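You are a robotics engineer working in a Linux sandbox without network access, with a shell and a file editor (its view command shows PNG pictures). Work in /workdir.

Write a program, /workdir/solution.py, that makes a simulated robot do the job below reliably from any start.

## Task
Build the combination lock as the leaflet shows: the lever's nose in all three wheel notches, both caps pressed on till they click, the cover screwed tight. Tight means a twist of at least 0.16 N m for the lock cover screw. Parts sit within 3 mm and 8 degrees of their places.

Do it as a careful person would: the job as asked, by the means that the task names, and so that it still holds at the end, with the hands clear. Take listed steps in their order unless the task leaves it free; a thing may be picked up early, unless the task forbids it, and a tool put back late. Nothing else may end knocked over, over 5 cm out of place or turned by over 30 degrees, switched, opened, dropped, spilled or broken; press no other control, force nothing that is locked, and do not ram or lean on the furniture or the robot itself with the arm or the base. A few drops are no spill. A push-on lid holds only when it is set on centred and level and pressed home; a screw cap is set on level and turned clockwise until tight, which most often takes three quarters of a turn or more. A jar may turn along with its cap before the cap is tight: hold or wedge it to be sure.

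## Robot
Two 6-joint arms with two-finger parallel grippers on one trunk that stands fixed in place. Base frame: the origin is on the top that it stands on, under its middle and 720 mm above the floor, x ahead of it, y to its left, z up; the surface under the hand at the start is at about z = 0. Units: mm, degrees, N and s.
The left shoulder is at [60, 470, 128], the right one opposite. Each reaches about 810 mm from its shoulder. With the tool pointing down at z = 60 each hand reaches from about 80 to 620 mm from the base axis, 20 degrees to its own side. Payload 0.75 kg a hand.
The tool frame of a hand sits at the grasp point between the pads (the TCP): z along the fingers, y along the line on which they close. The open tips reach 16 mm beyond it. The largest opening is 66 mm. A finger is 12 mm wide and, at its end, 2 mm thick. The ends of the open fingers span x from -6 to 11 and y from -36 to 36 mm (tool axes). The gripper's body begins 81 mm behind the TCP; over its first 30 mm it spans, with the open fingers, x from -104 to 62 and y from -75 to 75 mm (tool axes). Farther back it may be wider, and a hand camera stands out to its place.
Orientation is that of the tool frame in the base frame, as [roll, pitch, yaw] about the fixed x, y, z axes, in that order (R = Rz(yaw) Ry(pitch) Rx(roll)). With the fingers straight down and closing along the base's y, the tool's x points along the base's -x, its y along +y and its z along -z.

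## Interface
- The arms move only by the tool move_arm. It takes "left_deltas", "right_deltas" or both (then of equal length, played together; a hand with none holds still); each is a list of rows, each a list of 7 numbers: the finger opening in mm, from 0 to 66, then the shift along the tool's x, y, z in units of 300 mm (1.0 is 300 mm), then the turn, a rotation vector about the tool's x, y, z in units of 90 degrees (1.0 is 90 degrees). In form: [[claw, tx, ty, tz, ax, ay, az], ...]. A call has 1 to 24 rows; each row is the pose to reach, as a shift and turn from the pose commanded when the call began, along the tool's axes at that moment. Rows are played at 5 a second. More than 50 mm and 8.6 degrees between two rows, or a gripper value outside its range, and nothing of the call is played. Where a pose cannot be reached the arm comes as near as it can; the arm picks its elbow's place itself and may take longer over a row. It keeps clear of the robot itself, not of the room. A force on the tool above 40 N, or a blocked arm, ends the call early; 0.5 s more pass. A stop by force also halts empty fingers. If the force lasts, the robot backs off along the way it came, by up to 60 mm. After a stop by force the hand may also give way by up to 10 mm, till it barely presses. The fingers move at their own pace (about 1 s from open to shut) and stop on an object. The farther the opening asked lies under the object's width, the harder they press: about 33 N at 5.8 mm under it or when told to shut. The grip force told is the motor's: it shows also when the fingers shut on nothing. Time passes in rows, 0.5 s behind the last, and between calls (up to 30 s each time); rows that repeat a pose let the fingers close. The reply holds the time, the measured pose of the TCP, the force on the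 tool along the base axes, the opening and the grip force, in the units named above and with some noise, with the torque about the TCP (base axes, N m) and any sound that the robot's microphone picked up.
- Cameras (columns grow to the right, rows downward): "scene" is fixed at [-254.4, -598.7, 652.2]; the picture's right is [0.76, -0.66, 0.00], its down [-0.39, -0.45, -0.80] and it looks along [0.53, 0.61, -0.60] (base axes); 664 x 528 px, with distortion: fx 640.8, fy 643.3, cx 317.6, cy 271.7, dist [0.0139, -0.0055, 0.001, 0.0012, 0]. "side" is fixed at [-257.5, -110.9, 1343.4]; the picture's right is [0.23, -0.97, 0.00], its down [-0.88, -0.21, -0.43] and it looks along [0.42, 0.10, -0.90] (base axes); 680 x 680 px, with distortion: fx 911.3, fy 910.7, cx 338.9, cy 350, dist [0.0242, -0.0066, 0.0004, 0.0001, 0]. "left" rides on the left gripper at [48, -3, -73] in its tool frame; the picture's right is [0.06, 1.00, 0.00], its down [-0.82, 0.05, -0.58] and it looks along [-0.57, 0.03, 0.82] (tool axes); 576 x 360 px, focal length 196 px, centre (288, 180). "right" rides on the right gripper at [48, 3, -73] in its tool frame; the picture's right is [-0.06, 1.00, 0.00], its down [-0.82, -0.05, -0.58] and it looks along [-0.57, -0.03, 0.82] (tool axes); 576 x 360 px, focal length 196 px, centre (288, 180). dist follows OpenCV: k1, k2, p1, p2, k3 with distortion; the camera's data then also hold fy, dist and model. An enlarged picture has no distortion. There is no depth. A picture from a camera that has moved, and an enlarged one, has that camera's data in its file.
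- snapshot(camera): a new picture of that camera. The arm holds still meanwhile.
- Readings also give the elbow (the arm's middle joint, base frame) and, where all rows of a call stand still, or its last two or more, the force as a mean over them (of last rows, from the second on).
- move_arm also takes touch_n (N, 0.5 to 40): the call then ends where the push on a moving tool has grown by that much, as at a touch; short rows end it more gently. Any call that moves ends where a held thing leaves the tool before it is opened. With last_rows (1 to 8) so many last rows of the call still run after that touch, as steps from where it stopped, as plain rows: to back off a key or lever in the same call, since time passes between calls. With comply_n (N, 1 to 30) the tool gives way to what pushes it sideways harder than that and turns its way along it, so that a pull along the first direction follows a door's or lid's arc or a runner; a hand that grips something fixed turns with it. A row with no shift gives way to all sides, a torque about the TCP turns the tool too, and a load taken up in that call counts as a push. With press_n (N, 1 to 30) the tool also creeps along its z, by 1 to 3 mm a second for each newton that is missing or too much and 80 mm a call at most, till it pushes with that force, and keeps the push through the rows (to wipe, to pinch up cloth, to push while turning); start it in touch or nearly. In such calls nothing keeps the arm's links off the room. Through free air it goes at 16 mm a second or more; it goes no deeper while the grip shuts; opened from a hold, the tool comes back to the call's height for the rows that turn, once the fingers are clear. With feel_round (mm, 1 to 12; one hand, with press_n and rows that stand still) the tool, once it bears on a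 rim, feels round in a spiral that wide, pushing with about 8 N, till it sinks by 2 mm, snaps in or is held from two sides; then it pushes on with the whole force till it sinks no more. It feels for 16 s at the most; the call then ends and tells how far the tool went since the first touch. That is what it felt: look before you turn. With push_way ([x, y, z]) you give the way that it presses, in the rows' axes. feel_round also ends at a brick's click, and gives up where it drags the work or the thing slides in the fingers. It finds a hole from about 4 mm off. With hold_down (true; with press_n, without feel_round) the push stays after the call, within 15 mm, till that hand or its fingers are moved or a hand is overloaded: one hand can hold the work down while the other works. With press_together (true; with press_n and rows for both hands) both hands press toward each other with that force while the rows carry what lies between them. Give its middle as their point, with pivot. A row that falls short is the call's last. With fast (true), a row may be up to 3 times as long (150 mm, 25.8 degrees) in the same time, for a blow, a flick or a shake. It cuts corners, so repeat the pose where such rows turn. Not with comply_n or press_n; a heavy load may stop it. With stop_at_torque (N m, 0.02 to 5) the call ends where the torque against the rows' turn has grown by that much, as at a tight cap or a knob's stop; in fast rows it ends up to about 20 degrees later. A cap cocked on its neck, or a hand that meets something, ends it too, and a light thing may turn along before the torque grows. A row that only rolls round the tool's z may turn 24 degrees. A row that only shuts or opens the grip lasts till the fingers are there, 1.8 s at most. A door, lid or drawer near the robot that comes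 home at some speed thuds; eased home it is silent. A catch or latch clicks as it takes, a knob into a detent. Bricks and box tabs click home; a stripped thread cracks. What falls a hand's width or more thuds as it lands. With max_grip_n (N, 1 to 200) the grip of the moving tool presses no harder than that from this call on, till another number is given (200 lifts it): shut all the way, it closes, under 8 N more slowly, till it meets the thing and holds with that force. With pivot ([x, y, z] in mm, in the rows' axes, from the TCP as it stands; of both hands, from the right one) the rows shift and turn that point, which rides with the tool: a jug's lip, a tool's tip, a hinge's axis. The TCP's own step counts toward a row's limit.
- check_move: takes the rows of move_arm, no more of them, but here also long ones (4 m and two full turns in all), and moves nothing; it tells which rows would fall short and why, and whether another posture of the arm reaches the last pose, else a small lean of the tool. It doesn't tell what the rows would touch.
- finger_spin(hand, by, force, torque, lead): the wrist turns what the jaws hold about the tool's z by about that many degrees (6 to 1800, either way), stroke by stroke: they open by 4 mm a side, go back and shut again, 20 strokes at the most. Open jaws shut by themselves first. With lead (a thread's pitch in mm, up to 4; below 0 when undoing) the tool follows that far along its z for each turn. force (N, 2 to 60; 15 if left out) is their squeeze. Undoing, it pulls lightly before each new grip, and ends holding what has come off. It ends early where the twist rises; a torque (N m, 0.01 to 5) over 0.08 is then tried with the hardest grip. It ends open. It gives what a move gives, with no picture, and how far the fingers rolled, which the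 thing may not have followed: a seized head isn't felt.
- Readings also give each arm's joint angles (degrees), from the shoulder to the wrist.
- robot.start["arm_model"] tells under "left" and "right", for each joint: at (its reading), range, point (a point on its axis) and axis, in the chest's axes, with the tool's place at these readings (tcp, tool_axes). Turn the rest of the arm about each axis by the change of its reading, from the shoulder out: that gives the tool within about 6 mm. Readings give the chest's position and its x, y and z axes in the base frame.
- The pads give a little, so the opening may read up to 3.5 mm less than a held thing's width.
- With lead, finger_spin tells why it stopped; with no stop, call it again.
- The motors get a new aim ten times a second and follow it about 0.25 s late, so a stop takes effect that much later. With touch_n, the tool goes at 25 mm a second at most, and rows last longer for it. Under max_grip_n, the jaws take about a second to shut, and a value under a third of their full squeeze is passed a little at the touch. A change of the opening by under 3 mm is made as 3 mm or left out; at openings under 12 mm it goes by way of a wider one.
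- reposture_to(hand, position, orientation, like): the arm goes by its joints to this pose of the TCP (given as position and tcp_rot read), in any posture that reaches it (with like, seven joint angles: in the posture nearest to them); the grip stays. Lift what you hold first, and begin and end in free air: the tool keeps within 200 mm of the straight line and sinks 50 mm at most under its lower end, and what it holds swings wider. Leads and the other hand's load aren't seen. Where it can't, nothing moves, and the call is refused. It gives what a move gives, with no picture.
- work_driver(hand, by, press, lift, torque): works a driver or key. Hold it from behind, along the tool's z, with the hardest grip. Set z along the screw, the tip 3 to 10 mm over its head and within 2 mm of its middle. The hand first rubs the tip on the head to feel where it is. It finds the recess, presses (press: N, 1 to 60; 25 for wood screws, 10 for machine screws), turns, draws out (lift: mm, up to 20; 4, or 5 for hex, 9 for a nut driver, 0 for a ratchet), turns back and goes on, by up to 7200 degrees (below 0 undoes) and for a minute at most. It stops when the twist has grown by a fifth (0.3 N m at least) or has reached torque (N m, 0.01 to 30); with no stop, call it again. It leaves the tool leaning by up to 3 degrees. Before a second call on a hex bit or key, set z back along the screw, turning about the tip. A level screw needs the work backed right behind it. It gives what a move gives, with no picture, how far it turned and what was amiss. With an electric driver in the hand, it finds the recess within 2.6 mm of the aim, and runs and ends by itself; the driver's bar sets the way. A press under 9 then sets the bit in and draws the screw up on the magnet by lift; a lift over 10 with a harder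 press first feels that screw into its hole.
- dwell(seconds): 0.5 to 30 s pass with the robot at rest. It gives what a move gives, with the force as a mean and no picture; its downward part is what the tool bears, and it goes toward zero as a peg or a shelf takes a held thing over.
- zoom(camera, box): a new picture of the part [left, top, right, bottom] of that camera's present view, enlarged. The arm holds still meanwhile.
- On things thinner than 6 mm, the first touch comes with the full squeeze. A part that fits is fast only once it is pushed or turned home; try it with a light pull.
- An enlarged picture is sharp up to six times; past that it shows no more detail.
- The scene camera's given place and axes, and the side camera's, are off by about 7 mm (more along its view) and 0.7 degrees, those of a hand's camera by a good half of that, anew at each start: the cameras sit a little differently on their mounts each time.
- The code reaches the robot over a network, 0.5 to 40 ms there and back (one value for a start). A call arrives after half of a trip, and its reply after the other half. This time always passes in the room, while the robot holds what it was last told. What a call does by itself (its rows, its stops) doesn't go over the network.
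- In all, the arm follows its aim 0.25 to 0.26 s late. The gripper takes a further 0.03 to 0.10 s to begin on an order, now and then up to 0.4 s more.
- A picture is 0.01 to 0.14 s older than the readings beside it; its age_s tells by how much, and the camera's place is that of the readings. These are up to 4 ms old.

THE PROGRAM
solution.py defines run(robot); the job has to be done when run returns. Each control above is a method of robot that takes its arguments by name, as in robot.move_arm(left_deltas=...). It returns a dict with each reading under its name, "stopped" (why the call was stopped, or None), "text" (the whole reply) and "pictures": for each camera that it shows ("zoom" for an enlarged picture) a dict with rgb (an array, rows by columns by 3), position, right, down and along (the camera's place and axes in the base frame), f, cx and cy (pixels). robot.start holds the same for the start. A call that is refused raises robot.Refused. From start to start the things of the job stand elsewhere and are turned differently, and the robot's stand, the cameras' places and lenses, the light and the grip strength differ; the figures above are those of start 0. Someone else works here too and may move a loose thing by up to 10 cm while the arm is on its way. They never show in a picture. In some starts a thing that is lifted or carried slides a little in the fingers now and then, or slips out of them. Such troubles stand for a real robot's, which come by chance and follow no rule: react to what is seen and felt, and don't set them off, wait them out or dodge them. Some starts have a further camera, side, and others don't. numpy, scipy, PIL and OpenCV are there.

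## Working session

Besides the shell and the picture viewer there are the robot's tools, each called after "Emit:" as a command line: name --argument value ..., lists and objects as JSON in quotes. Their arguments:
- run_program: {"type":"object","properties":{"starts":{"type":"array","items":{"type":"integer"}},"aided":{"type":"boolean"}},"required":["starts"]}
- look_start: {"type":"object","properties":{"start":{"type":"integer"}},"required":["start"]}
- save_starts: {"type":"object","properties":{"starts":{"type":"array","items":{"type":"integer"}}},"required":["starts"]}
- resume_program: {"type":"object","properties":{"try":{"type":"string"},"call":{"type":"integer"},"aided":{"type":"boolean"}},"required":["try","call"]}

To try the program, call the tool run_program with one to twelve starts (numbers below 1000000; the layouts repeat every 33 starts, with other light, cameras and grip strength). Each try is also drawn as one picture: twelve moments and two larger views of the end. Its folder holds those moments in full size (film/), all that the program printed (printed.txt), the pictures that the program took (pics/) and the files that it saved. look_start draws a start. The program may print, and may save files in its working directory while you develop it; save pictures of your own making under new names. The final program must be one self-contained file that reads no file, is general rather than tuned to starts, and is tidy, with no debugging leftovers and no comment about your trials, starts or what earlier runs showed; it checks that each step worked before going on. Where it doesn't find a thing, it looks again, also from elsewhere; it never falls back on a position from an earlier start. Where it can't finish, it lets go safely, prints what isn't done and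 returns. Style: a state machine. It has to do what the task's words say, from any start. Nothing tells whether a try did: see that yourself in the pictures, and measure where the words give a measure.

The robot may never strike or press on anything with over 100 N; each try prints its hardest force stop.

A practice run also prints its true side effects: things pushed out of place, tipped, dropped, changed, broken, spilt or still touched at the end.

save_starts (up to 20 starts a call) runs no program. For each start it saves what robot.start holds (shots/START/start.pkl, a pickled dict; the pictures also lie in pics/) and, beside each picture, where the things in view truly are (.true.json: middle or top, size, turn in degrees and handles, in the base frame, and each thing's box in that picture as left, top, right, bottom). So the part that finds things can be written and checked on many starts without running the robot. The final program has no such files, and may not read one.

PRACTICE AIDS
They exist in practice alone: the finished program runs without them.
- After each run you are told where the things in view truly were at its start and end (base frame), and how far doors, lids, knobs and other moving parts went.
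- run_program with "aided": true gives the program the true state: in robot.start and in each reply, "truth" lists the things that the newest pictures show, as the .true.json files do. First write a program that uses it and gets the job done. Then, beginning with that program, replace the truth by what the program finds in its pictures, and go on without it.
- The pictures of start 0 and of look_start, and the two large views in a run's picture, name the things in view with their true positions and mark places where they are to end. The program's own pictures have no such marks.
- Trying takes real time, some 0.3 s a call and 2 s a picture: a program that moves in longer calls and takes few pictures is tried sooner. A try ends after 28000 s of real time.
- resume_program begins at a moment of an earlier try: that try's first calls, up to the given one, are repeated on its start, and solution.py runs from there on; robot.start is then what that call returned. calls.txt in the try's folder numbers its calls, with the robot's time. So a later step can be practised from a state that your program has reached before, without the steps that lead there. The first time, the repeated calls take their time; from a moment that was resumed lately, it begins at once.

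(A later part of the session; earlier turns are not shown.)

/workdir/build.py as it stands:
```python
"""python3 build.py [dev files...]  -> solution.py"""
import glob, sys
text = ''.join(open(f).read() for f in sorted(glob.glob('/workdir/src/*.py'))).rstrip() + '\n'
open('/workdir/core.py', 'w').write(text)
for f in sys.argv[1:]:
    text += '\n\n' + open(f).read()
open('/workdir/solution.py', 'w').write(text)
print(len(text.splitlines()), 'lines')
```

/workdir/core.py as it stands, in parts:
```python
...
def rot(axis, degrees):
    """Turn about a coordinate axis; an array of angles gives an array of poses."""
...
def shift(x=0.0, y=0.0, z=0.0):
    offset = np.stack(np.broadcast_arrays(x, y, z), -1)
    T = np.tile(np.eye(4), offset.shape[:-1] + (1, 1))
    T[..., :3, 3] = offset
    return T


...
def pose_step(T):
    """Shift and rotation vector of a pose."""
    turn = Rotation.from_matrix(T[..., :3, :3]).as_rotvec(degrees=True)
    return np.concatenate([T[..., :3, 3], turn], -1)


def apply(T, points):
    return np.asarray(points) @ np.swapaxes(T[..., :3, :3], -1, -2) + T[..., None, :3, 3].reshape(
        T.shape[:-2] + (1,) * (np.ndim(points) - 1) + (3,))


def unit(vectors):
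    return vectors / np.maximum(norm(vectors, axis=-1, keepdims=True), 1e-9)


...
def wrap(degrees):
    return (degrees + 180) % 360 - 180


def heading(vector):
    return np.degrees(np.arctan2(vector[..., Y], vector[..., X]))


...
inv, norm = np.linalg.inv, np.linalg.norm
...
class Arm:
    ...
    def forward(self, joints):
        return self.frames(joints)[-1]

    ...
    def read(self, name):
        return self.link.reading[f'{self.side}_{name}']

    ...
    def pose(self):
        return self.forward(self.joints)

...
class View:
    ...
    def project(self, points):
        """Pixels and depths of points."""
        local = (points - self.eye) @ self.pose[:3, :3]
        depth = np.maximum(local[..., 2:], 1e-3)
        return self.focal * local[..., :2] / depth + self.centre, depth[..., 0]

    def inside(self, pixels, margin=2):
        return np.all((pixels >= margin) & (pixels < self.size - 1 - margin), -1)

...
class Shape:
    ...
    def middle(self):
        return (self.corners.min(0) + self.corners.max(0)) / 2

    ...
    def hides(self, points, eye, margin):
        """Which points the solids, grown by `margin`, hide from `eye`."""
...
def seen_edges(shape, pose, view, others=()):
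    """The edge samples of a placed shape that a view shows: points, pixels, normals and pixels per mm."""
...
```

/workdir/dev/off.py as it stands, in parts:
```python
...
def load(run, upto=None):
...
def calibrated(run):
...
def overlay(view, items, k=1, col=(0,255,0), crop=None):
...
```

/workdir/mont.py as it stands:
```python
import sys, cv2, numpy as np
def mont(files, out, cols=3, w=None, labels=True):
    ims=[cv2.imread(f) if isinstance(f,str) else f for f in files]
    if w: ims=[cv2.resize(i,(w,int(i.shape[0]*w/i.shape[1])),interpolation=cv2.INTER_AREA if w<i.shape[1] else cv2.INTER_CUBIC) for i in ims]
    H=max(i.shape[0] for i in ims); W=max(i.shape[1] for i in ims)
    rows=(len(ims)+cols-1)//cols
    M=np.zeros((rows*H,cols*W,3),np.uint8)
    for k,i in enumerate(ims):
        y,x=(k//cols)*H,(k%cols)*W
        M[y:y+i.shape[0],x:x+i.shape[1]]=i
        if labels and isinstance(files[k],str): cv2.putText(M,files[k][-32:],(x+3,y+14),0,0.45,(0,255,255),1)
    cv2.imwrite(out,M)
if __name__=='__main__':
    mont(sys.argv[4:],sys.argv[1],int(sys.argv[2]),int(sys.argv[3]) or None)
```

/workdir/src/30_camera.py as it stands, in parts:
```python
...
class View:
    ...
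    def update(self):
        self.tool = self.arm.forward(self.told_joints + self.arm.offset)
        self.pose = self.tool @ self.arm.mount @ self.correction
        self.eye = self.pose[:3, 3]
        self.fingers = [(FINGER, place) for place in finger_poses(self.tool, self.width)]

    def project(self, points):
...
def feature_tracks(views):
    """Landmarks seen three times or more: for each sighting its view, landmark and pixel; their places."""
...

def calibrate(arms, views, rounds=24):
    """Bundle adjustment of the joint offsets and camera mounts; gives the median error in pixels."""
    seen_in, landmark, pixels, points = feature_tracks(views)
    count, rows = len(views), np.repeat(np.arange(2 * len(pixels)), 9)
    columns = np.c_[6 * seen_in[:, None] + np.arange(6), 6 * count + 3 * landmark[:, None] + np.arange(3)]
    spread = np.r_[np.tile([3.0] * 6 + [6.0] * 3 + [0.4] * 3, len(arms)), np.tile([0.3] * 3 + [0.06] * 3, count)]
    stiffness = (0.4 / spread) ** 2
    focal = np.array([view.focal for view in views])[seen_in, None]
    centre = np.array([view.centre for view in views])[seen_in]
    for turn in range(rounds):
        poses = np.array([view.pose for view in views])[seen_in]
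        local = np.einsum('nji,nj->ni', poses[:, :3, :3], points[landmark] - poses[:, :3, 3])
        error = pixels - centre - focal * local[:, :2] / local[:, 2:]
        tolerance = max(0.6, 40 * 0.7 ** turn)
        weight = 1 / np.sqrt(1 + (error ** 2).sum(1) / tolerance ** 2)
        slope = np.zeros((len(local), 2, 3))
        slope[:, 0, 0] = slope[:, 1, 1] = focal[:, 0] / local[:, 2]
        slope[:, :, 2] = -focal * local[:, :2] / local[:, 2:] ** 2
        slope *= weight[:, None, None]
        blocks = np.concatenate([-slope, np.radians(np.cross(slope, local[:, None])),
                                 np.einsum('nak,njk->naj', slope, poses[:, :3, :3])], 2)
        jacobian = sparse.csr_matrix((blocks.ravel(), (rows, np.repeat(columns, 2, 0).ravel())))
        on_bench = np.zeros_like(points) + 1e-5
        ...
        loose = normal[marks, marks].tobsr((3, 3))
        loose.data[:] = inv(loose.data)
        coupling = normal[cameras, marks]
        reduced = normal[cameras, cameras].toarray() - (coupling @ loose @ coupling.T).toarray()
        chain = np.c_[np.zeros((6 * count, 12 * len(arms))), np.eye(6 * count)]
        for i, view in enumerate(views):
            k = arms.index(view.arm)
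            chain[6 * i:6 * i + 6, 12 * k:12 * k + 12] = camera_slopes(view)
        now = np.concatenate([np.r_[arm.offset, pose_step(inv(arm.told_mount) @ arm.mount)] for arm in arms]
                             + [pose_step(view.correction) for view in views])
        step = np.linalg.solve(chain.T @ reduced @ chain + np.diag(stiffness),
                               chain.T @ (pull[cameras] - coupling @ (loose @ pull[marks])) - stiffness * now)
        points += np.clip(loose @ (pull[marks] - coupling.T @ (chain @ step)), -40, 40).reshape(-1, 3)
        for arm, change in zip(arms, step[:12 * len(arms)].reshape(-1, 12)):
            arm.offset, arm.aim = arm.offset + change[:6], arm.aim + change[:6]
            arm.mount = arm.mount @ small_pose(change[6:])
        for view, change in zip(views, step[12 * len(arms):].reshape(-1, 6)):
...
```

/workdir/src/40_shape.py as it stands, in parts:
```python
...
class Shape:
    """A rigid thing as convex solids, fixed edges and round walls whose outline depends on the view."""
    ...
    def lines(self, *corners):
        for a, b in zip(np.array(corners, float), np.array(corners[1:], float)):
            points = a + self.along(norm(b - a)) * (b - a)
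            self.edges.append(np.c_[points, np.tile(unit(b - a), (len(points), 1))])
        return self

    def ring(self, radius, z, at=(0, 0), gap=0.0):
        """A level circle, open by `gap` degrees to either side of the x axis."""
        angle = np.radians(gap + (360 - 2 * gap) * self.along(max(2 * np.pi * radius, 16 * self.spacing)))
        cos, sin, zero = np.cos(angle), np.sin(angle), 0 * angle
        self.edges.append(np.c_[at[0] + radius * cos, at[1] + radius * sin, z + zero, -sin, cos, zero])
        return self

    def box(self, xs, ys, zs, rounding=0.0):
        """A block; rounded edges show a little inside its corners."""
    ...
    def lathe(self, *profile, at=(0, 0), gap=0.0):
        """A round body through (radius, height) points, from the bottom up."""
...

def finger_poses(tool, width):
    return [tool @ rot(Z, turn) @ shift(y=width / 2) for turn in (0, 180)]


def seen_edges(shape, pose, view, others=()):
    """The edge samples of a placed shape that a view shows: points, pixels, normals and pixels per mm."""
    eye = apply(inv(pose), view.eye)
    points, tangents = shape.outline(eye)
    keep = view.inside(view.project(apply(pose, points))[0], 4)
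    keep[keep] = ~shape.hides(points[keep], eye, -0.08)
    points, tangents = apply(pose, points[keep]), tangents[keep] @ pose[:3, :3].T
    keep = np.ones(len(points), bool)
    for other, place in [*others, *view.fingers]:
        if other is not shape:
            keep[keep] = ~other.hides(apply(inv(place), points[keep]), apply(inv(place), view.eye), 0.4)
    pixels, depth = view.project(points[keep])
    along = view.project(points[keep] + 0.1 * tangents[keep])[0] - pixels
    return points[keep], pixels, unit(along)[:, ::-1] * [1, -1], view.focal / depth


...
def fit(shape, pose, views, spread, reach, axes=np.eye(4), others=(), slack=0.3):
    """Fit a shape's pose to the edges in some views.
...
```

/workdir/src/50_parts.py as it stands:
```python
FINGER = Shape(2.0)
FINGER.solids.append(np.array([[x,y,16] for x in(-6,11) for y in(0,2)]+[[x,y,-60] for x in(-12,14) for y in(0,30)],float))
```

View /workdir/pics/m1.png

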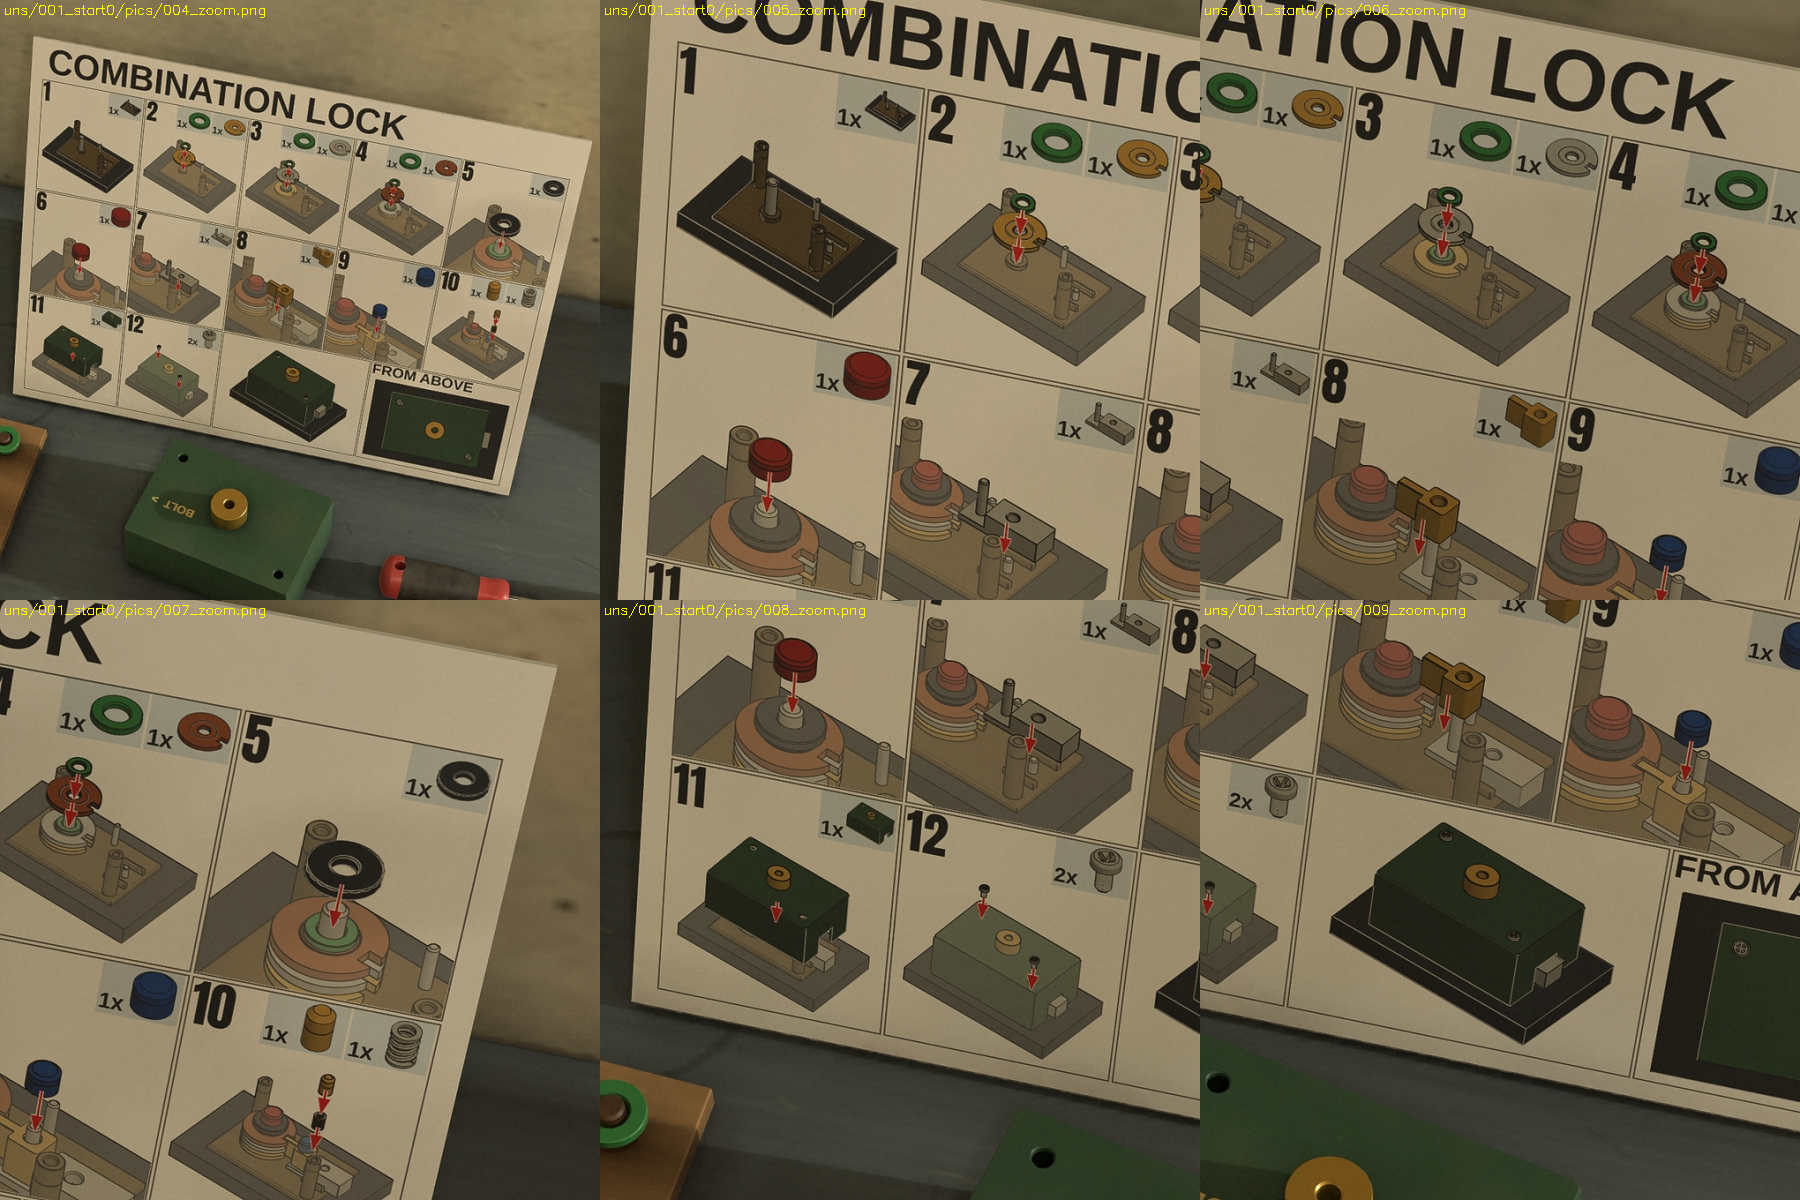

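```bash
cd /workdir && python3 - <<'E'
import re
s=open('src/40_shape.py').read()
a=s.index('def finger_poses'); b=s.index('def seen_edges')
s=s[:a]+'''FINGER_SECTIONS = np.array([  # z, x from, x to, inner face, outer face
    [16, -1.4, 8.5, -0.3, 1.1], [-25, -16.8, 16.2, 4.0, 19.5], [-52, -27, 27, 7.0, 27], [-72, -27, 27, 7.0, 27]])
HOUSING = [((-22, 22), (-73, 73), (-102, -72)), ((-118, -56), (-32, 32), (-142, -89)),
           ((38, 63), (-22, 22), (-96, -70)), ((-56, 40), (-38, 38), (-215, -80))]


def finger_corners(width, side):
    return np.array([[[x, side * (width / 2 + y), z] for x, y in ((x0, y0), (x1, y0), (x1, y1), (x0, y1))]
                     for z, x0, x1, y0, y1 in FINGER_SECTIONS])


@lru_cache(maxsize=None)
def finger_shape(width):
    shape = Shape(1.5)
    for side in (-1, 1):
        sections = finger_corners(width, side)
        shape.solids += [np.vstack(sections[:2]), np.vstack(sections[1:])]
        shape.lines(*sections[0], sections[0, 0])
        for tip, knuckle in zip(*sections[:2]):
            shape.lines(tip, knuckle)
    return shape


'''+s[b:]
s=s.replace("for other, place in [*others, *view.fingers]:","for other, place in [*others, (finger_shape(round(view.width, 1)), view.tool)]:")
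open('src/40_shape.py','w').write(s)
s=open('src/30_camera.py').read()
s=s.replace("        self.fingers = [(FINGER, place) for place in finger_poses(self.tool, self.width)]\n","")
open('src/30_camera.py','w').write(s)
open('src/50_parts.py','w').write('')
E
python3 build.py; cat > /tmp/t3.py <<'E'
from dev.off import *
ims=[]
for s in (0,1,3,7,8,9,11,13,16,19,20,22):
    L,arms,views,truth=calibrated(f'008_start{s}')
    for a in arms:
        vs=[v for v in views if v.arm is a and v.kind=='zoom'][:18]
        ds=[]
        for v in vs[::2]:
            sh=finger_shape(round(v.width,1)); T=v.pose@inv(a.mount)
            v.tool=T
            f=fit(sh,T,[v],[2,2,2,.01,.01,.01],2.0,axes=T)
            ds.append(np.r_[pose_step(inv(T)@f.pose)[:3],f.score])
        print(s,a.side,v.width,np.median(ds,0),np.std(ds,0), pose_step(inv(a.told_mount)@a.mount))
    if s in (0,1): ims+=[overlay(v,[(sh,f.pose)],k=1.5),overlay(views[0],[(sh,views[0].tool)],k=1.5)]
mont(ims,'pics/m1.png',2)
E
python3 /tmp/t3.py
```

```text
591 lines
0 left 66.0 [ 0.77 -0.32 -0.2   0.65] [0.04 0.03 0.13 0.03] [-5.42  2.83  1.45 -0.14 -0.12 -0.04]
0 right 66.0 [ 0.66  1.16 -0.49  0.7 ] [0.08 0.05 0.24 0.05] [-2.41 -2.71 -0.85  0.16 -0.32 -0.27]
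1 left 66.0 [ 0.32 -0.21  0.25  0.7 ] [0.05 0.02 0.16 0.03] [-1.9   2.05 -7.81 -0.31 -0.08 -0.12]
1 right 66.0 [ 0.03  0.52 -0.22  0.64] [0.07 0.06 0.28 0.05] [-0.13 -3.94 10.3   0.23  0.22  0.07]
3 left 66.0 [ 0.51 -0.48 -0.94  0.71] [0.02 0.01 0.06 0.06] [ 0.05 -2.1  -2.7   0.31 -0.25 -0.34]
3 right 66.0 [0.14 0.6  1.95 0.52] [0.23 0.17 0.53 0.05] [-0.01 -2.49  2.06 -0.05  0.17  0.15]
7 left 66.0 [ 0.38  0.11 -0.13  0.66] [0.03 0.03 0.1  0.07] [ 2.97 -2.26 -5.59  0.47 -0.19 -0.08]
7 right 66.0 [ 1.58 -0.08 -0.59  0.7 ] [0.02 0.02 0.06 0.07] [0.09 3.77 9.09 0.04 0.12 0.05]
8 left 66.0 [ 0.21 -0.18 -0.06  0.69] [0.03 0.01 0.07 0.04] [ 1.57 -0.29  0.46 -0.01  0.12  0.02]
8 right 66.0 [-0.01 -1.    0.06  0.67] [0.03 0.03 0.05 0.07] [ 0.01  1.48  9.22  0.08 -0.27 -0.16]
9 left 66.0 [-0.43  0.2  -0.08  0.7 ] [0.05 0.03 0.11 0.05] [ 0.2  -1.42 -1.05  0.03  0.12  0.1 ]
9 right 66.0 [-0.94 -0.77 -0.68  0.66] [0.03 0.02 0.09 0.04] [ 1.89 -4.65  1.   -0.52 -0.01 -0.12]
11 left 65.9 [ 0.9  -0.43 -0.61  0.69] [0.03 0.02 0.08 0.03] [ 0.97  0.55 -7.42  0.41  0.24  0.14]
11 right 65.9 [ 1.49 -0.28 -0.32  0.72] [0.03 0.02 0.12 0.05] [-1.5   0.6   1.32  0.46  0.02  0.06]
13 left 66.0 [ 0.24 -0.34  0.03  0.66] [0.06 0.03 0.17 0.05] [-5.3  -3.59  1.38 -0.17 -0.07 -0.07]
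13 right 66.0 [-0.46 -0.32 -0.01  0.68] [0.05 0.03 0.15 0.05] [-0.81 -1.4   0.42 -0.42  0.01  0.02]
16 left 66.0 [ 0.4   0.13 -0.56  0.75] [0.02 0.02 0.08 0.06] [ 4.74 -1.74  2.87 -0.03  0.15  0.05]
16 right 66.0 [ 0.43  0.79 -0.28  0.72] [0.02 0.02 0.12 0.06] [-2.02  3.19  7.   -0.16  0.04  0.02]
19 left 65.9 [ 0.17 -0.73 -0.39  0.57] [0.12 0.06 0.34 0.05] [-4.72 -3.07 -4.35  0.35 -0.07 -0.04]
19 right 65.9 [-0.43 -0.78 -0.52  0.65] [0.07 0.04 0.21 0.06] [ 0.76 -0.88  0.32 -0.48 -0.23 -0.15]
20 left 65.9 [ 0.31 -0.42 -0.4   0.72] [0.03 0.03 0.06 0.06] [-4.83  1.63 -2.45 -0.25 -0.28 -0.07]
20 right 65.9 [-0.1  -0.56 -0.42  0.63] [0.11 0.08 0.43 0.03] [ 1.25  4.38  4.35 -0.21 -0.08 -0.13]
22 left 66.0 [ 0.68 -0.06 -0.41  0.7 ] [0.02 0.01 0.04 0.05] [ 3.94 -0.44 -4.04 -0.22 -0.09 -0.05]
22 right 66.0 [-0.03  0.52 -0.8   0.66] [0.1  0.09 0.43 0.04] [-2.79  2.14  6.03 -0.17  0.07  0.05]
```

View /workdir/pics/m1.png

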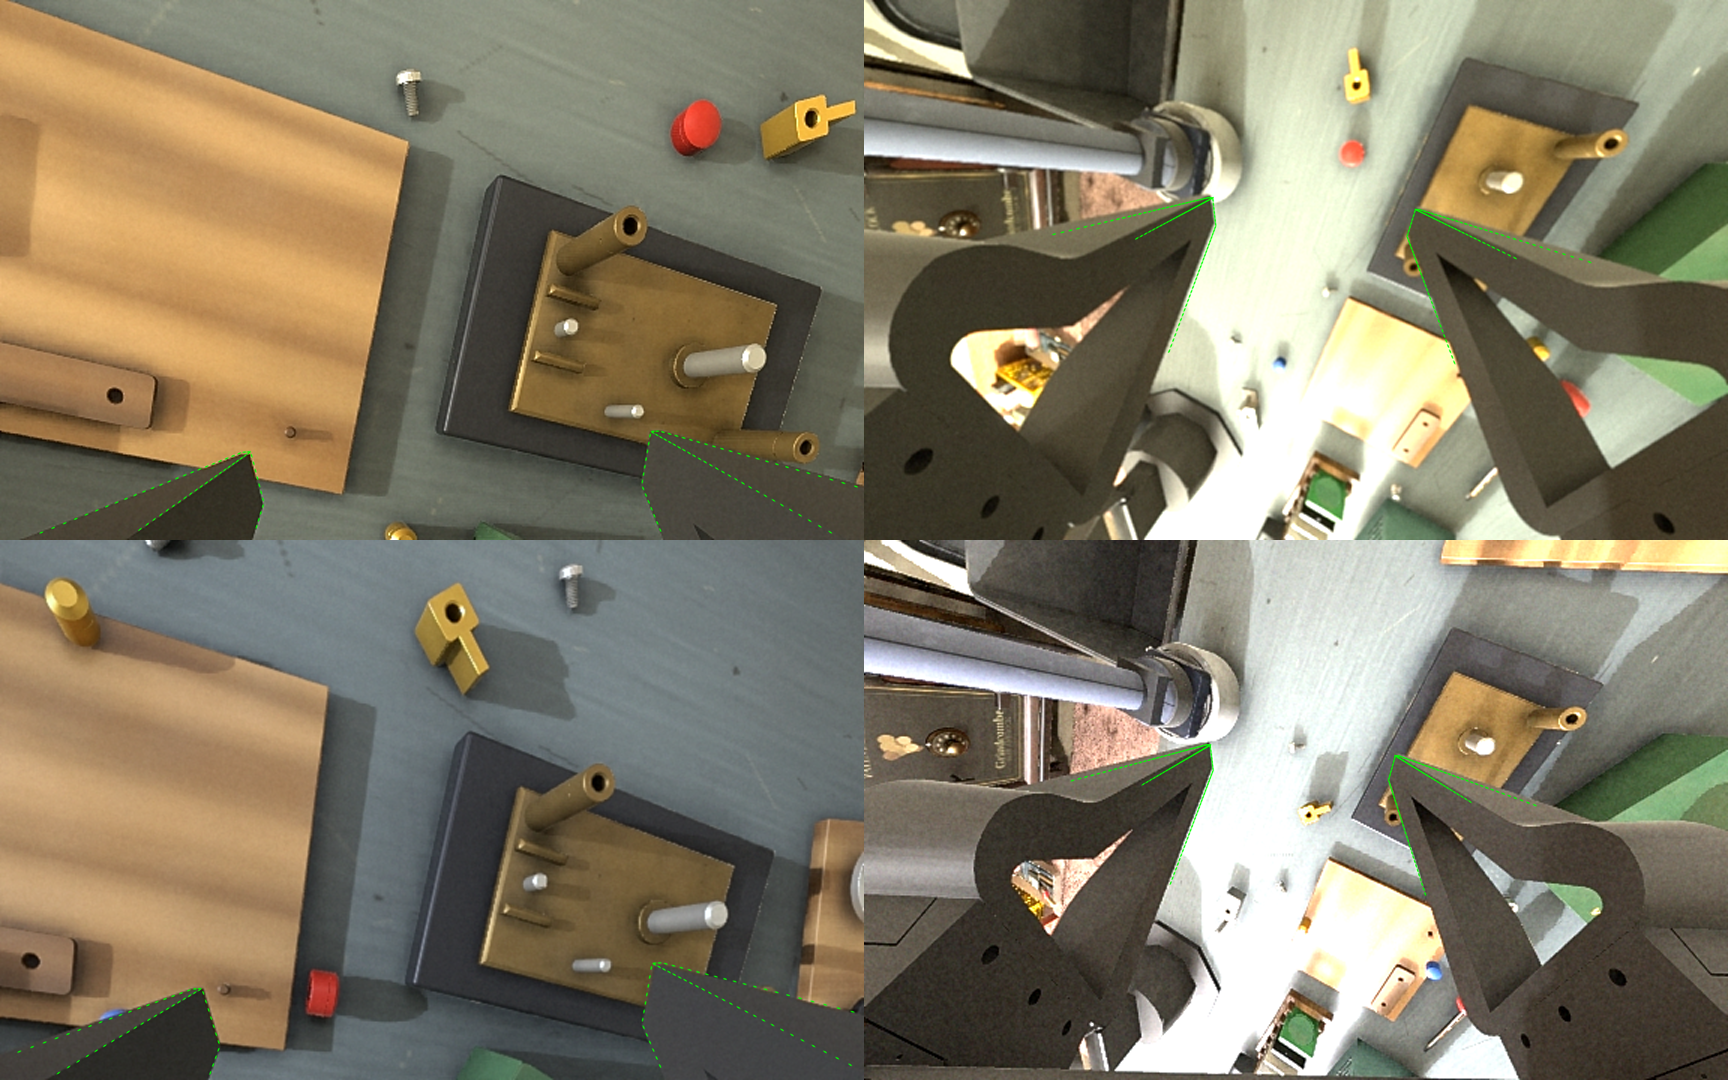

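```bash
cd /workdir && python3 - <<'E'
s=open('src/40_shape.py').read()
s=s.replace("[16, -1.4, 8.5, -0.3, 1.1], [-25, -16.8, 16.2, 4.0, 19.5]","[15.8, -1.1, 8.8, -0.3, 1.1], [-25, -16.5, 16.5, 4.0, 19.5]")
s+='''def centre_on_fingers(arm, views):
    """Correct the place of a hand camera by where it sees its own fingertips."""
    own = [view for view in views if view.arm is arm]
    fits = [fit(finger_shape(round(view.width, 1)), view.tool, [view], [2] * 3 + [0.01] * 3, 2.0) for view in own]
    error = np.median([apply(inv(view.tool), found.pose[:3, 3]) for view, found in zip(own, fits)], 0)
    arm.mount = shift(*-error) @ arm.mount
    for view in own:
        view.update()


def calibrate(arms, views):
    """Find the joint offsets and camera mounts; gives the median error in pixels."""
    tracks = feature_tracks(views)
    adjust_bundle(arms, views, tracks, np.geomspace(40, 0.6, 13).tolist() + [0.6] * 5, 6.0)
    for arm in arms:
        centre_on_fingers(arm, views)
    return adjust_bundle(arms, views, tracks, [2, 1, 0.6, 0.6, 0.6, 0.6], 0.1)


'''
open('src/40_shape.py','w').write(s)
s=open('src/30_camera.py').read()
s=s.replace('''        self.tool = self.arm.forward(self.told_joints + self.arm.offset)
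        self.pose = self.tool @ self.arm.mount @ self.correction
''','''        self.pose = self.arm.forward(self.told_joints + self.arm.offset) @ self.arm.mount @ self.correction
        self.tool = self.pose @ inv(self.arm.mount)
''')
s=s.replace('''def calibrate(arms, views, rounds=24):
    """Bundle adjustment of the joint offsets and camera mounts; gives the median error in pixels."""
    seen_in, landmark, pixels, points = feature_tracks(views)
''','''def adjust_bundle(arms, views, tracks, tolerances, mount_spread):
    """Fit joint offsets, camera mounts and landmarks to the sightings; gives the median error in pixels."""
    seen_in, landmark, pixels, points = tracks
    mounts = [arm.mount for arm in arms]
''')
s=s.replace("np.tile([3.0] * 6 + [6.0] * 3 + [0.4] * 3, len(arms)), np.tile([0.3] * 3 + [0.06] * 3, count)]","np.tile([3.0] * 6 + [mount_spread] * 3 + [0.4] * 3, len(arms)),\n                   np.tile([0.3] * 3 + [0.06] * 3, count)]")
s=s.replace("    for turn in range(rounds):\n","    for tolerance in tolerances:\n").replace("        tolerance = max(0.6, 40 * 0.7 ** turn)\n","")
s=s.replace("pose_step(inv(arm.told_mount) @ arm.mount)] for arm in arms]","pose_step(inv(mount) @ arm.mount)] for arm, mount in zip(arms, mounts)]")
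open('src/30_camera.py','w').write(s)
E
cat > src/50_parts.py <<'E'
# ---------------------------------------------------------------- the lock and its parts
# The lock's frame stands on the bench under the main post, its x axis towards the bolt's end.

PILLARS, THIN_PIN, BOLT_PIN, LEVER_PIN = ((76, -31), (-34, 32)), (36, 31), (72, 0), (46.5, 0)


def base_shape():
    shape = Shape(2.5).box((-73, 117), (-60, 60), (0, 21.8), 1.5).box((-43, 87), (-42, 42), (21, 28), 1.5)
    shape.lathe((11, 28), (11, 33)).lathe((6, 33), (6, 73.5), (4.5, 75))
    shape.lathe((3, 28), (3, 53), (2, 54), at=THIN_PIN).lathe((3.5, 28), (3.5, 39), (2.5, 40), at=BOLT_PIN)
    for place in PILLARS:
        shape.lathe((6.9, 28), (6.9, 80.5), at=place).ring(3, 80.5, place)
    return shape.box((58, 84), (12.5, 17.5), (28, 33.5), 1).box((58, 84), (-17.5, -12.5), (28, 33.5), 1)


def wheel_shape():
    shape = Shape(1.5).lathe((27, 0), (27, 5), gap=9.6).ring(14.2, 5).ring(6.45, 5)
    return shape.lines((26.6, 4.5, 5), (19, 4.5, 5), (19, -4.5, 5), (26.6, -4.5, 5))


def cap_shape(radius):
    return Shape(0.8).lathe((radius, 0), (radius, 10.6), (radius - 1.2, 12.3)).ring(radius, 7.6)


def bolt_shape():
    shape = Shape(1.5).box((-15.5, 28.5), (-12, 12), (0, 17.5), 1).box((-36.3, -15), (-12, 12), (0, 4.5), 1)
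    return shape.lathe((3.5, 4.5), (3.5, 35.3), (2.5, 36.3), at=(-25.5, 0)).ring(4.8, 17.5)


def lever_shape():
    shape = Shape(1.0).box((-8.9, 8.9), (-8.9, 8.9), (0, 23), 1).box((8, 26), (-3, 3), (0, 23), 1)
    return shape.ring(4.2, 23).ring(4.2, 0)


def cover_shape():
    shape = Shape(3.0).box((-69, 69), (-46, 46), (0, 62), 2).lathe((14.1, 62), (14.1, 78)).ring(3.5, 78)
    for x, y in PILLARS:
        shape.ring(3.4, 62, (x - 22, y))
    return shape


BASE, WHEEL, BOLT, LEVER, COVER = base_shape(), wheel_shape(), bolt_shape(), lever_shape(), cover_shape()
POST_CAP, LEVER_CAP = cap_shape(10.5), cap_shape(8.0)
SPACER = Shape(1.0).lathe((12.4, 0), (12.4, 4)).ring(7.0, 4)
DISC = Shape(1.2).lathe((17.6, 0), (17.6, 5.5), (17, 6)).ring(6.6, 6)
SPRING = Shape(0.8).lathe((6.05, 0), (6.05, 16)).ring(3.6, 16).ring(3.6, 0)
PLUNGER = Shape(0.8).lathe((6.8, 0), (6.8, 18.7), (4, 21.8)).ring(6.8, 11.2)
SCREW = Shape(0.6).lathe((2, -12), (3, -10.5), (3, 0)).lathe((5.5, 0), (5.5, 3), (4.3, 4.1))

E
python3 build.py
cat >> dev/off.py <<'E'
SH = {'brass lock wheel': WHEEL, 'steel lock wheel': WHEEL, 'copper lock wheel': WHEEL, 'wheel spacer': SPACER, 'drive disc': DISC, 'lock bolt': BOLT, 'lock lever': LEVER,
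      'relock spring': SPRING, 'relock plunger': PLUNGER, 'lock cover': COVER, 'post cap': POST_CAP, 'lever cap': LEVER_CAP, 'lock cover screw': SCREW}
STARTS = (0, 1, 3, 7, 8, 9, 11, 13, 16, 19, 20, 22)
E
export OMP_NUM_THREADS=1 OPENBLAS_NUM_THREADS=1
for s in 0 1 3 7 8 9 11 13 16 19 20 22; do mv runs/008_start$s/cal.pkl runs/008_start$s/cal_old.pkl; done
time (echo 0 1 3 7 8 9 11 13 16 19 20 22 | xargs -n1 -P2 sh -c 'python3 -c "
from dev.off import *
L,arms,v,t=calibrated(\"008_start$0\"); A,C,e=pickle.load(open(\"runs/008_start$0/cal.pkl\",\"rb\")); B,_,e0=pickle.load(open(\"runs/008_start$0/cal_old.pkl\",\"rb\"))
print($0,round(e,3),round(e0,3),A[0][0]-B[0][0],A[1][0]-B[1][0])"')
python3 - <<'E'
from dev.off import *
for s in (8,9,19,22,1,20):
    L,a,v,t=load(f'008_start{s}',1)
    for k,x in t.items():
        if x['tilt']>3: print(s,{a:b for a,b in x.items() if a!='box'})
E
```

```text
661 lines
0 0.366 0.342 [ 0.01 -0.01  0.02  0.   -0.01  0.26] [ 0.02 -0.04  0.02  0.   -0.01  0.93]
1 0.435 0.403 [ 0.01  0.02  0.03 -0.01 -0.03  0.15] [-0.01 -0.01  0.01 -0.   -0.01  0.46]
3 0.393 0.368 [-0.   -0.05 -0.04  0.01  0.05  0.3 ] [ 0.01  0.09  0.03 -0.02 -0.06  0.48]
7 0.429 0.393 [ 0.   -0.01  0.03 -0.   -0.02 -0.07] [ 0.01 -0.08  0.01 -0.    0.   -0.1 ]
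8 0.376 0.361 [-0.01  0.    0.01  0.   -0.    0.14] [-0.02  0.02 -0.   -0.    0.   -0.82]
9 0.392 0.369 [-0.01  0.06 -0.06  0.01  0.02 -0.15] [-0.05 -0.06  0.04  0.03 -0.01 -0.38]
11 0.394 0.372 [-0.01 -0.06  0.01  0.   -0.    0.33] [ 0.02 -0.03 -0.02 -0.01  0.01 -0.22]
13 0.35 0.332 [ 0.    0.01  0.01 -0.   -0.01  0.26] [-0.02  0.01  0.02  0.01 -0.01 -0.26]
16 0.293 0.278 [-0.   -0.03 -0.01  0.01  0.01 -0.14] [ 0.02 -0.01 -0.   -0.01 -0.    0.62]
19 0.5 0.471 [ 0.   -0.01 -0.02  0.01  0.01  0.49] [-0.02 -0.03  0.02  0.01 -0.   -0.45]
20 0.321 0.301 [ 0.01 -0.   -0.02  0.    0.02  0.31] [-0.01 -0.01 -0.01  0.01  0.01 -0.46]
22 0.427 0.405 [ 0.02 -0.04  0.02 -0.01 -0.01  0.03] [-0.01 -0.08  0.04  0.01 -0.01  0.3 ]
8 {'name': 'lock bolt', 'centre': [151.0, -102.0, 26.0], 'size': [65.0, 24.0, 36.0], 'yaw': -38.0, 'tilt': 14, 'foot_top_z': [0.0, 52.0]}
8 {'name': 'relock spring', 'centre': [152.0, -254.0, 6.0], 'size': [12.0, 12.0, 16.0], 'yaw': -84.0, 'tilt': 90, 'foot_top_z': [0.0, 12.0]}
8 {'name': 'lock cover screw', 'centre': [319.0, -38.0, 4.0], 'size': [11.0, 11.0, 16.0], 'yaw': -45.0, 'tilt': 76, 'foot_top_z': [-4.0, 13.0]}
8 {'name': 'lock cover screw', 'centre': [337.0, -88.0, 4.0], 'size': [11.0, 11.0, 16.0], 'yaw': -16.0, 'tilt': 76, 'foot_top_z': [-4.0, 13.0]}
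9 {'name': 'lock lever', 'centre': [203.0, -279.0, 9.0], 'size': [35.0, 18.0, 23.0], 'yaw': 124.0, 'tilt': 90, 'foot_top_z': [0.0, 18.0]}
9 {'name': 'lock cover screw', 'centre': [491.0, -121.0, 4.0], 'size': [11.0, 11.0, 16.0], 'yaw': -122.0, 'tilt': 75, 'foot_top_z': [-3.0, 12.0]}
9 {'name': 'lock cover screw', 'centre': [219.0, -340.0, 4.0], 'size': [11.0, 11.0, 16.0], 'yaw': -7.0, 'tilt': 76, 'foot_top_z': [-4.0, 13.0]}
19 {'name': 'relock plunger', 'centre': [176.0, -162.0, 7.0], 'size': [14.0, 13.0, 22.0], 'yaw': 92.0, 'tilt': 90, 'foot_top_z': [0.0, 13.0]}
19 {'name': 'lock cover screw', 'centre': [325.0, -63.0, 8.0], 'size': [11.0, 11.0, 16.0], 'yaw': 81.0, 'tilt': 180, 'foot_top_z': [0.0, 16.0]}
19 {'name': 'lock cover screw', 'centre': [493.0, -255.0, 4.0], 'size': [11.0, 11.0, 16.0], 'yaw': 59.0, 'tilt': 75, 'foot_top_z': [-3.0, 12.0]}
22 {'name': 'lock bolt', 'centre': [304.0, -265.0, 27.0], 'size': [65.0, 24.0, 36.0], 'yaw': -94.0, 'tilt': 16, 'foot_top_z': [0.0, 53.0]}
22 {'name': 'lock lever', 'centre': [247.0, -270.0, 17.0], 'size': [35.0, 18.0, 23.0], 'yaw': 85.0, 'tilt': 22, 'foot_top_z': [-1.0, 34.0]}
22 {'name': 'lock cover screw', 'centre': [143.0, -174.0, 4.0], 'size': [11.0, 11.0, 16.0], 'yaw': -138.0, 'tilt': 76, 'foot_top_z': [-4.0, 13.0]}
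22 {'name': 'lock cover screw', 'centre': [95.0, -135.0, 4.0], 'size': [11.0, 11.0, 16.0], 'yaw': -12.0, 'tilt': 75, 'foot_top_z': [-3.0, 12.0]}
1 {'name': 'post cap', 'centre': [351.0, -84.0, 10.0], 'size': [21.0, 21.0, 12.0], 'yaw': 4.0, 'tilt': 90, 'foot_top_z': [-3.0, 23.0]}
1 {'name': 'lock cover screw', 'centre': [183.0, -181.0, 4.0], 'size': [11.0, 11.0, 16.0], 'yaw': -41.0, 'tilt': 75, 'foot_top_z': [-3.0, 12.0]}
1 {'name': 'lock cover screw', 'centre': [130.0, -4.0, 4.0], 'size': [11.0, 11.0, 16.0], 'yaw': 30.0, 'tilt': 75, 'foot_top_z': [-3.0, 12.0]}
20 {'name': 'post cap', 'centre': [338.0, -63.0, 6.0], 'size': [21.0, 21.0, 12.0], 'yaw': -36.0, 'tilt': 180, 'foot_top_z': [0.0, 13.0]}
20 {'name': 'lock cover screw', 'centre': [375.0, 11.0, 4.0], 'size': [11.0, 11.0, 16.0], 'yaw': 38.0, 'tilt': 75, 'foot_top_z': [-3.0, 12.0]}
20 {'name': 'lock cover screw', 'centre': [237.0, -279.0, 14.0], 'size': [11.0, 11.0, 16.0], 'yaw': 166.0, 'tilt': 75, 'foot_top_z': [7.0, 22.0]}
real	1m13.026s
user	2m13.293s
sys	0m7.082s
```

```bash
cd /workdir && cat >> dev/off.py <<'E'
def crops(views, p, r=45, n=4, size=300):
    p = np.array(p, float); c = []
    for v in views:
        px, d = v.project(p)
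        if d > 50 and v.inside(px, 25) and not finger_shape(round(v.width, 1)).hides(apply(inv(v.tool), p[None]), apply(inv(v.tool), v.eye), 3)[0]: c.append((v.focal / d, v, px))
    c.sort(key=lambda x: -x[0]); out = []
    for sc, v, px in c[:n]:
        k = size / (2 * r * sc); M = np.array([[k, 0, size / 2 - k * px[0]], [0, k, size / 2 - k * px[1]]])
        out.append(cv2.warpAffine(np.clip(v.rgb[..., ::-1] * min(2., 110 / np.median(v.rgb)), 0, 255).astype('uint8'), M, (size, size), flags=cv2.INTER_CUBIC))
    return out + [np.zeros((size, size, 3), 'uint8')] * (n - len(out))
E
python3 - <<'E'
from dev.off import *
ims=[]
for s,k in ((8,'lock bolt'),(22,'lock bolt'),(22,'lock lever'),(9,'lock lever')):
    L,a,v,t=calibrated(f'008_start{s}')
    ims+=crops(v,t[k]['centre'],55,5)
mont(ims,'pics/m1.png',5)
E
```

```text
(no output)
```

View /workdir/pics/m1.png

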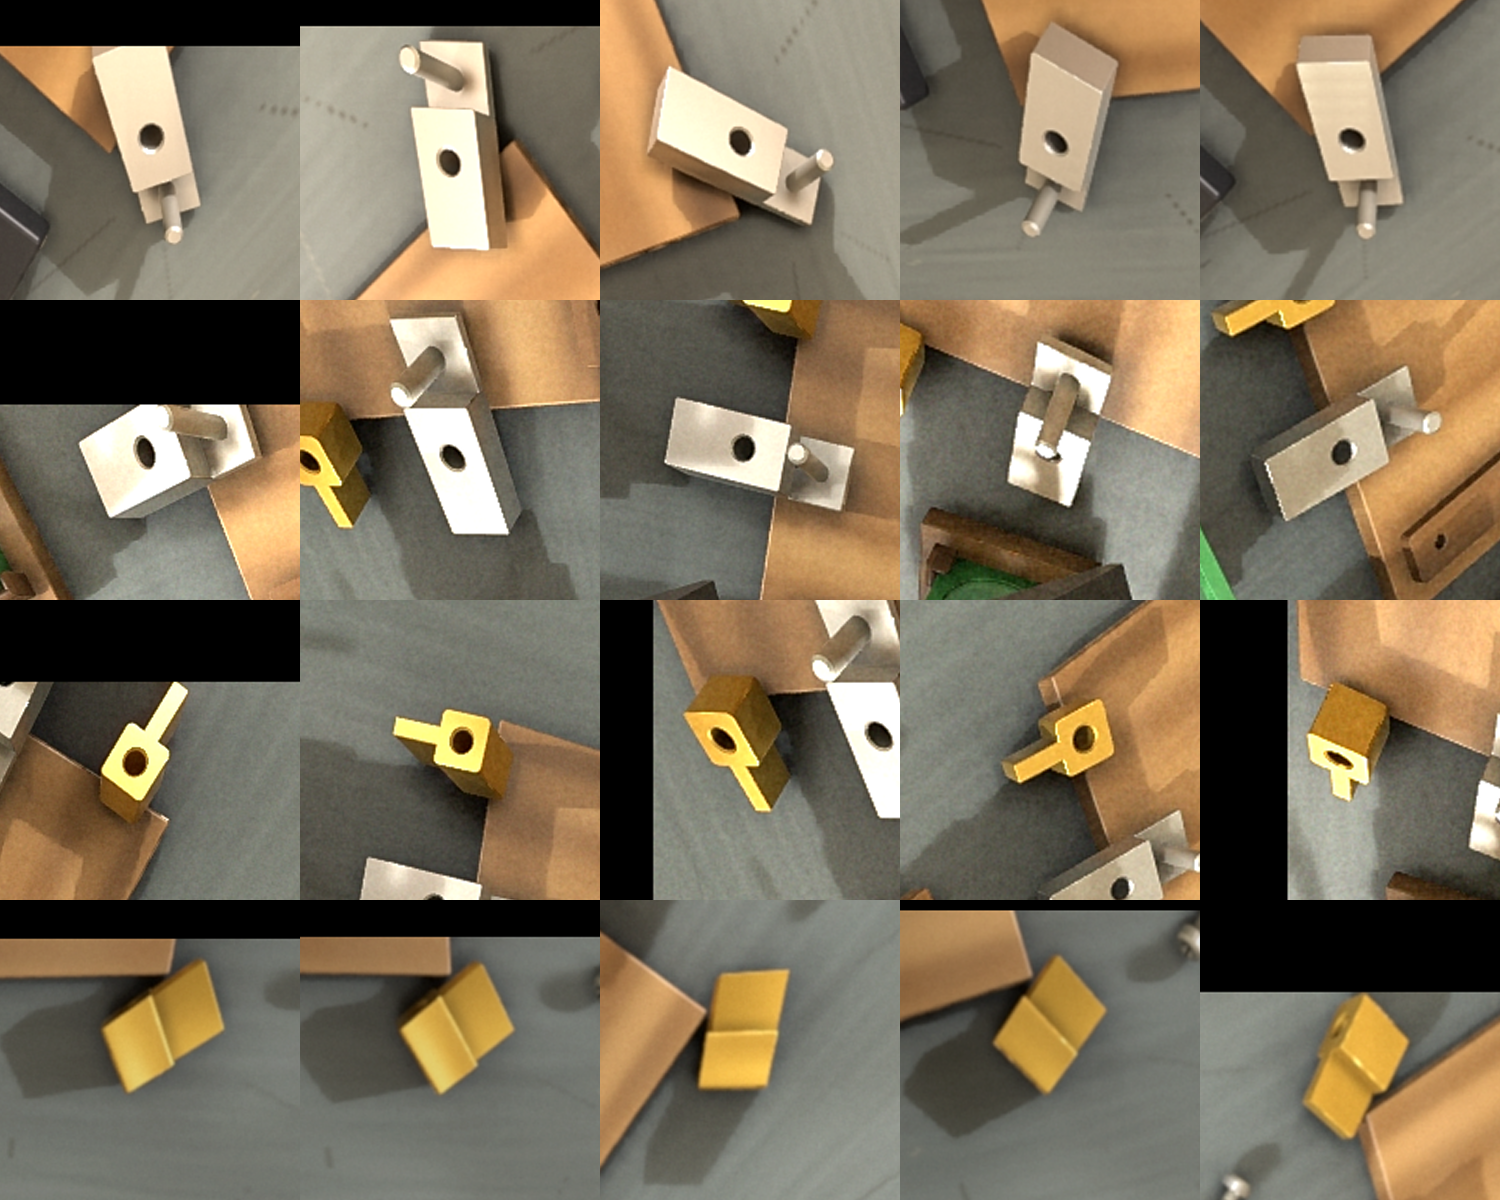

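```bash
cd /workdir && cat > /tmp/t4.py <<'E'
from dev.off import *
rows=[]
for s in STARTS:
    L,arms,views,truth=calibrated(f'008_start{s}')
    for k,t in truth.items():
        sh=SH.get(k.rstrip('012'))
        if sh is None or t['tilt']>1 or sh in(SPRING,): continue
        c=np.array(t['centre']); z0=t['foot_top_z'][0]
        T=shift(c[0],c[1],z0)@rot(Z,t['yaw'])@shift(-sh.middle[0],-sh.middle[1],0)
        for a in arms:
            vs=[v for v in views[:72] if v.arm is a and v.kind=='zoom' and len(seen_edges(sh,T,v)[0])>20]
            if len(vs)<4: continue
            rnd=sh not in (WHEEL,BOLT,LEVER,COVER)
            f=fit(sh,T,vs,[4,4,4,.01,.01,.01 if rnd else 3],3.0)
            e=apply(f.pose,sh.middle)-apply(T,sh.middle); r=c[:2]-a.shoulder[:2]
            rows.append((s,a.sign,norm(r),e[:2]@unit(r),np.cross(np.r_[unit(r),0],e)[2],e[2],f.score,wrap(heading(f.pose[:3,0])-t['yaw']),k))
R=np.array([r[:8] for r in rows]); names=np.array([r[8].rstrip('012') for r in rows])
for lo,hi in((150,300),(300,400),(400,480),(480,560),(560,700)):
    m=(R[:,2]>lo)&(R[:,2]<=hi)&(R[:,6]>.35); print(lo,m.sum(),R[m,3:6].mean(0),R[m,3:6].std(0))
for n in set(names):
    m=names==n; print(n,m.sum(),R[m,3:8].mean(0),R[m,3:8].std(0),'minscore',R[m,6].min().round(2))
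E
python3 /tmp/t4.py
```

```text
150 38 [-0.13 -0.02 -0.08] [2.1  2.49 0.56]
300 33 [-0.57  0.65 -0.06] [2.93 2.64 0.61]
400 22 [-0.03  0.61  0.27] [2.75 2.31 0.53]
480 19 [-1.18  0.18  0.2 ] [2.81 2.94 0.74]
560 11 [0.95 1.31 0.1 ] [2.1  3.2  1.07]
relock plunger 13 [-0.11  0.47 -0.07  0.58  0.  ] [2.16 2.83 0.73 0.04 0.  ] minscore 0.52
wheel spacer 31 [-0.68  0.66 -0.34  0.56  0.  ] [2.13 1.97 0.69 0.22 0.  ] minscore 0.23
lock lever 12 [ 0.42  0.37 -0.19  0.25 -0.24] [1.8  1.31 0.79 0.05 1.68] minscore 0.19
brass lock wheel 11 [-0.52  0.32 -0.17  0.57  0.02] [2.53 1.96 0.63 0.19 0.65] minscore 0.17
lever cap 13 [0.67 0.52 0.42 0.49 0.  ] [2.26 3.2  0.55 0.07 0.  ] minscore 0.33
drive disc 11 [-1.06  0.82  0.48  0.52 -0.  ] [2.61 2.46 0.94 0.16 0.  ] minscore 0.14
lock cover 18 [-0.79  0.53 -0.01  0.56  0.1 ] [3.33 2.93 0.78 0.05 0.45] minscore 0.44
post cap 12 [ 0.25  0.    0.43  0.56 -0.  ] [2.23 2.75 0.46 0.03 0.  ] minscore 0.5
steel lock wheel 11 [-1.23 -0.48 -0.35  0.63  0.99] [2.58 2.42 1.22 0.15 3.76] minscore 0.2
lock bolt 11 [ 0.31 -0.32  0.77  0.54 -0.51] [1.83 3.09 0.63 0.12 1.77] minscore 0.2
copper lock wheel 11 [-0.73  0.31 -0.62  0.49 -0.71] [2.47 1.79 0.43 0.16 1.43] minscore 0.16
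```

```bash
cd /workdir && cat >> /tmp/t4.py <<'E'
E
sed -i 's/rows.append((s,a.sign,norm(r),e\[:2\]@unit(r),np.cross(np.r_\[unit(r),0\],e)\[2\],/rows.append((s,a.sign,norm(r),e[0],e[1],/' /tmp/t4.py; cat >> /tmp/t4.py <<'E'
for s in STARTS:
    m=(R[:,0]==s)&(R[:,6]>.35); L=load(f'008_start{s}',1)[0]; r=L[0][2]
    print(s,R[m,3:6].mean(0),R[m,3:6].std(0),r['chest position'],np.array(r['chest axes'])[0]*57.3,np.array(r['chest axes'])[2]*57.3)
E
python3 /tmp/t4.py | tail -12
```

```text
0 [-1.37  0.6  -0.27] [0.63 0.5  0.86] [-0.1, 0.0, 128.1] [57.3   0.02  0.  ] [ 0.   0.  57.3]
1 [-2.87  0.98  0.02] [1.1  1.21 0.48] [0.0, -0.0, 128.1] [57.3  0.   0. ] [ 0.   0.  57.3]
3 [-3.91  2.58  0.26] [1.02 2.25 1.15] [0.1, -0.1, 128.1] [57.3  0.   0. ] [ 0.   0.  57.3]
7 [-1.85  0.65 -0.35] [1.25 0.6  0.63] [-0.0, 0.0, 128.1] [57.3  0.   0. ] [ 0.   0.  57.3]
8 [-3.68  1.01  0.2 ] [2.3  1.61 0.55] [-0.0, -0.1, 127.9] [57.3  0.   0. ] [ 0.   0.  57.3]
9 [ 4.43 -0.4   0.27] [0.68 0.91 0.46] [0.1, 0.0, 128.1] [57.3  0.   0. ] [ 0.   0.  57.3]
11 [-4.19  2.36  0.51] [1.41 1.07 0.46] [-0.3, -0.1, 127.9] [57.3   0.02  0.  ] [ 0.   0.  57.3]
13 [-0.94 -2.72  0.02] [1.09 0.83 0.37] [0.2, -0.1, 127.9] [57.3  0.   0. ] [ 0.   0.  57.3]
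16 [-0.5  -1.61  0.58] [1.77 0.89 0.62] [-0.0, -0.1, 128.1] [57.3  0.   0. ] [ 0.   0.  57.3]
19 [ 3.26  4.09 -0.  ] [1.7  1.35 0.68] [0.2, 0.0, 128.2] [57.3  0.   0. ] [ 0.   0.  57.3]
20 [3.06 0.47 0.18] [1.36 0.89 0.37] [0.0, 0.1, 128.0] [57.3   0.02  0.  ] [ 0.   0.  57.3]
22 [ 0.45  1.72 -0.15] [0.28 0.26 0.52] [0.0, -0.0, 128.0] [57.3  0.   0. ] [ 0.   0.  57.3]
```

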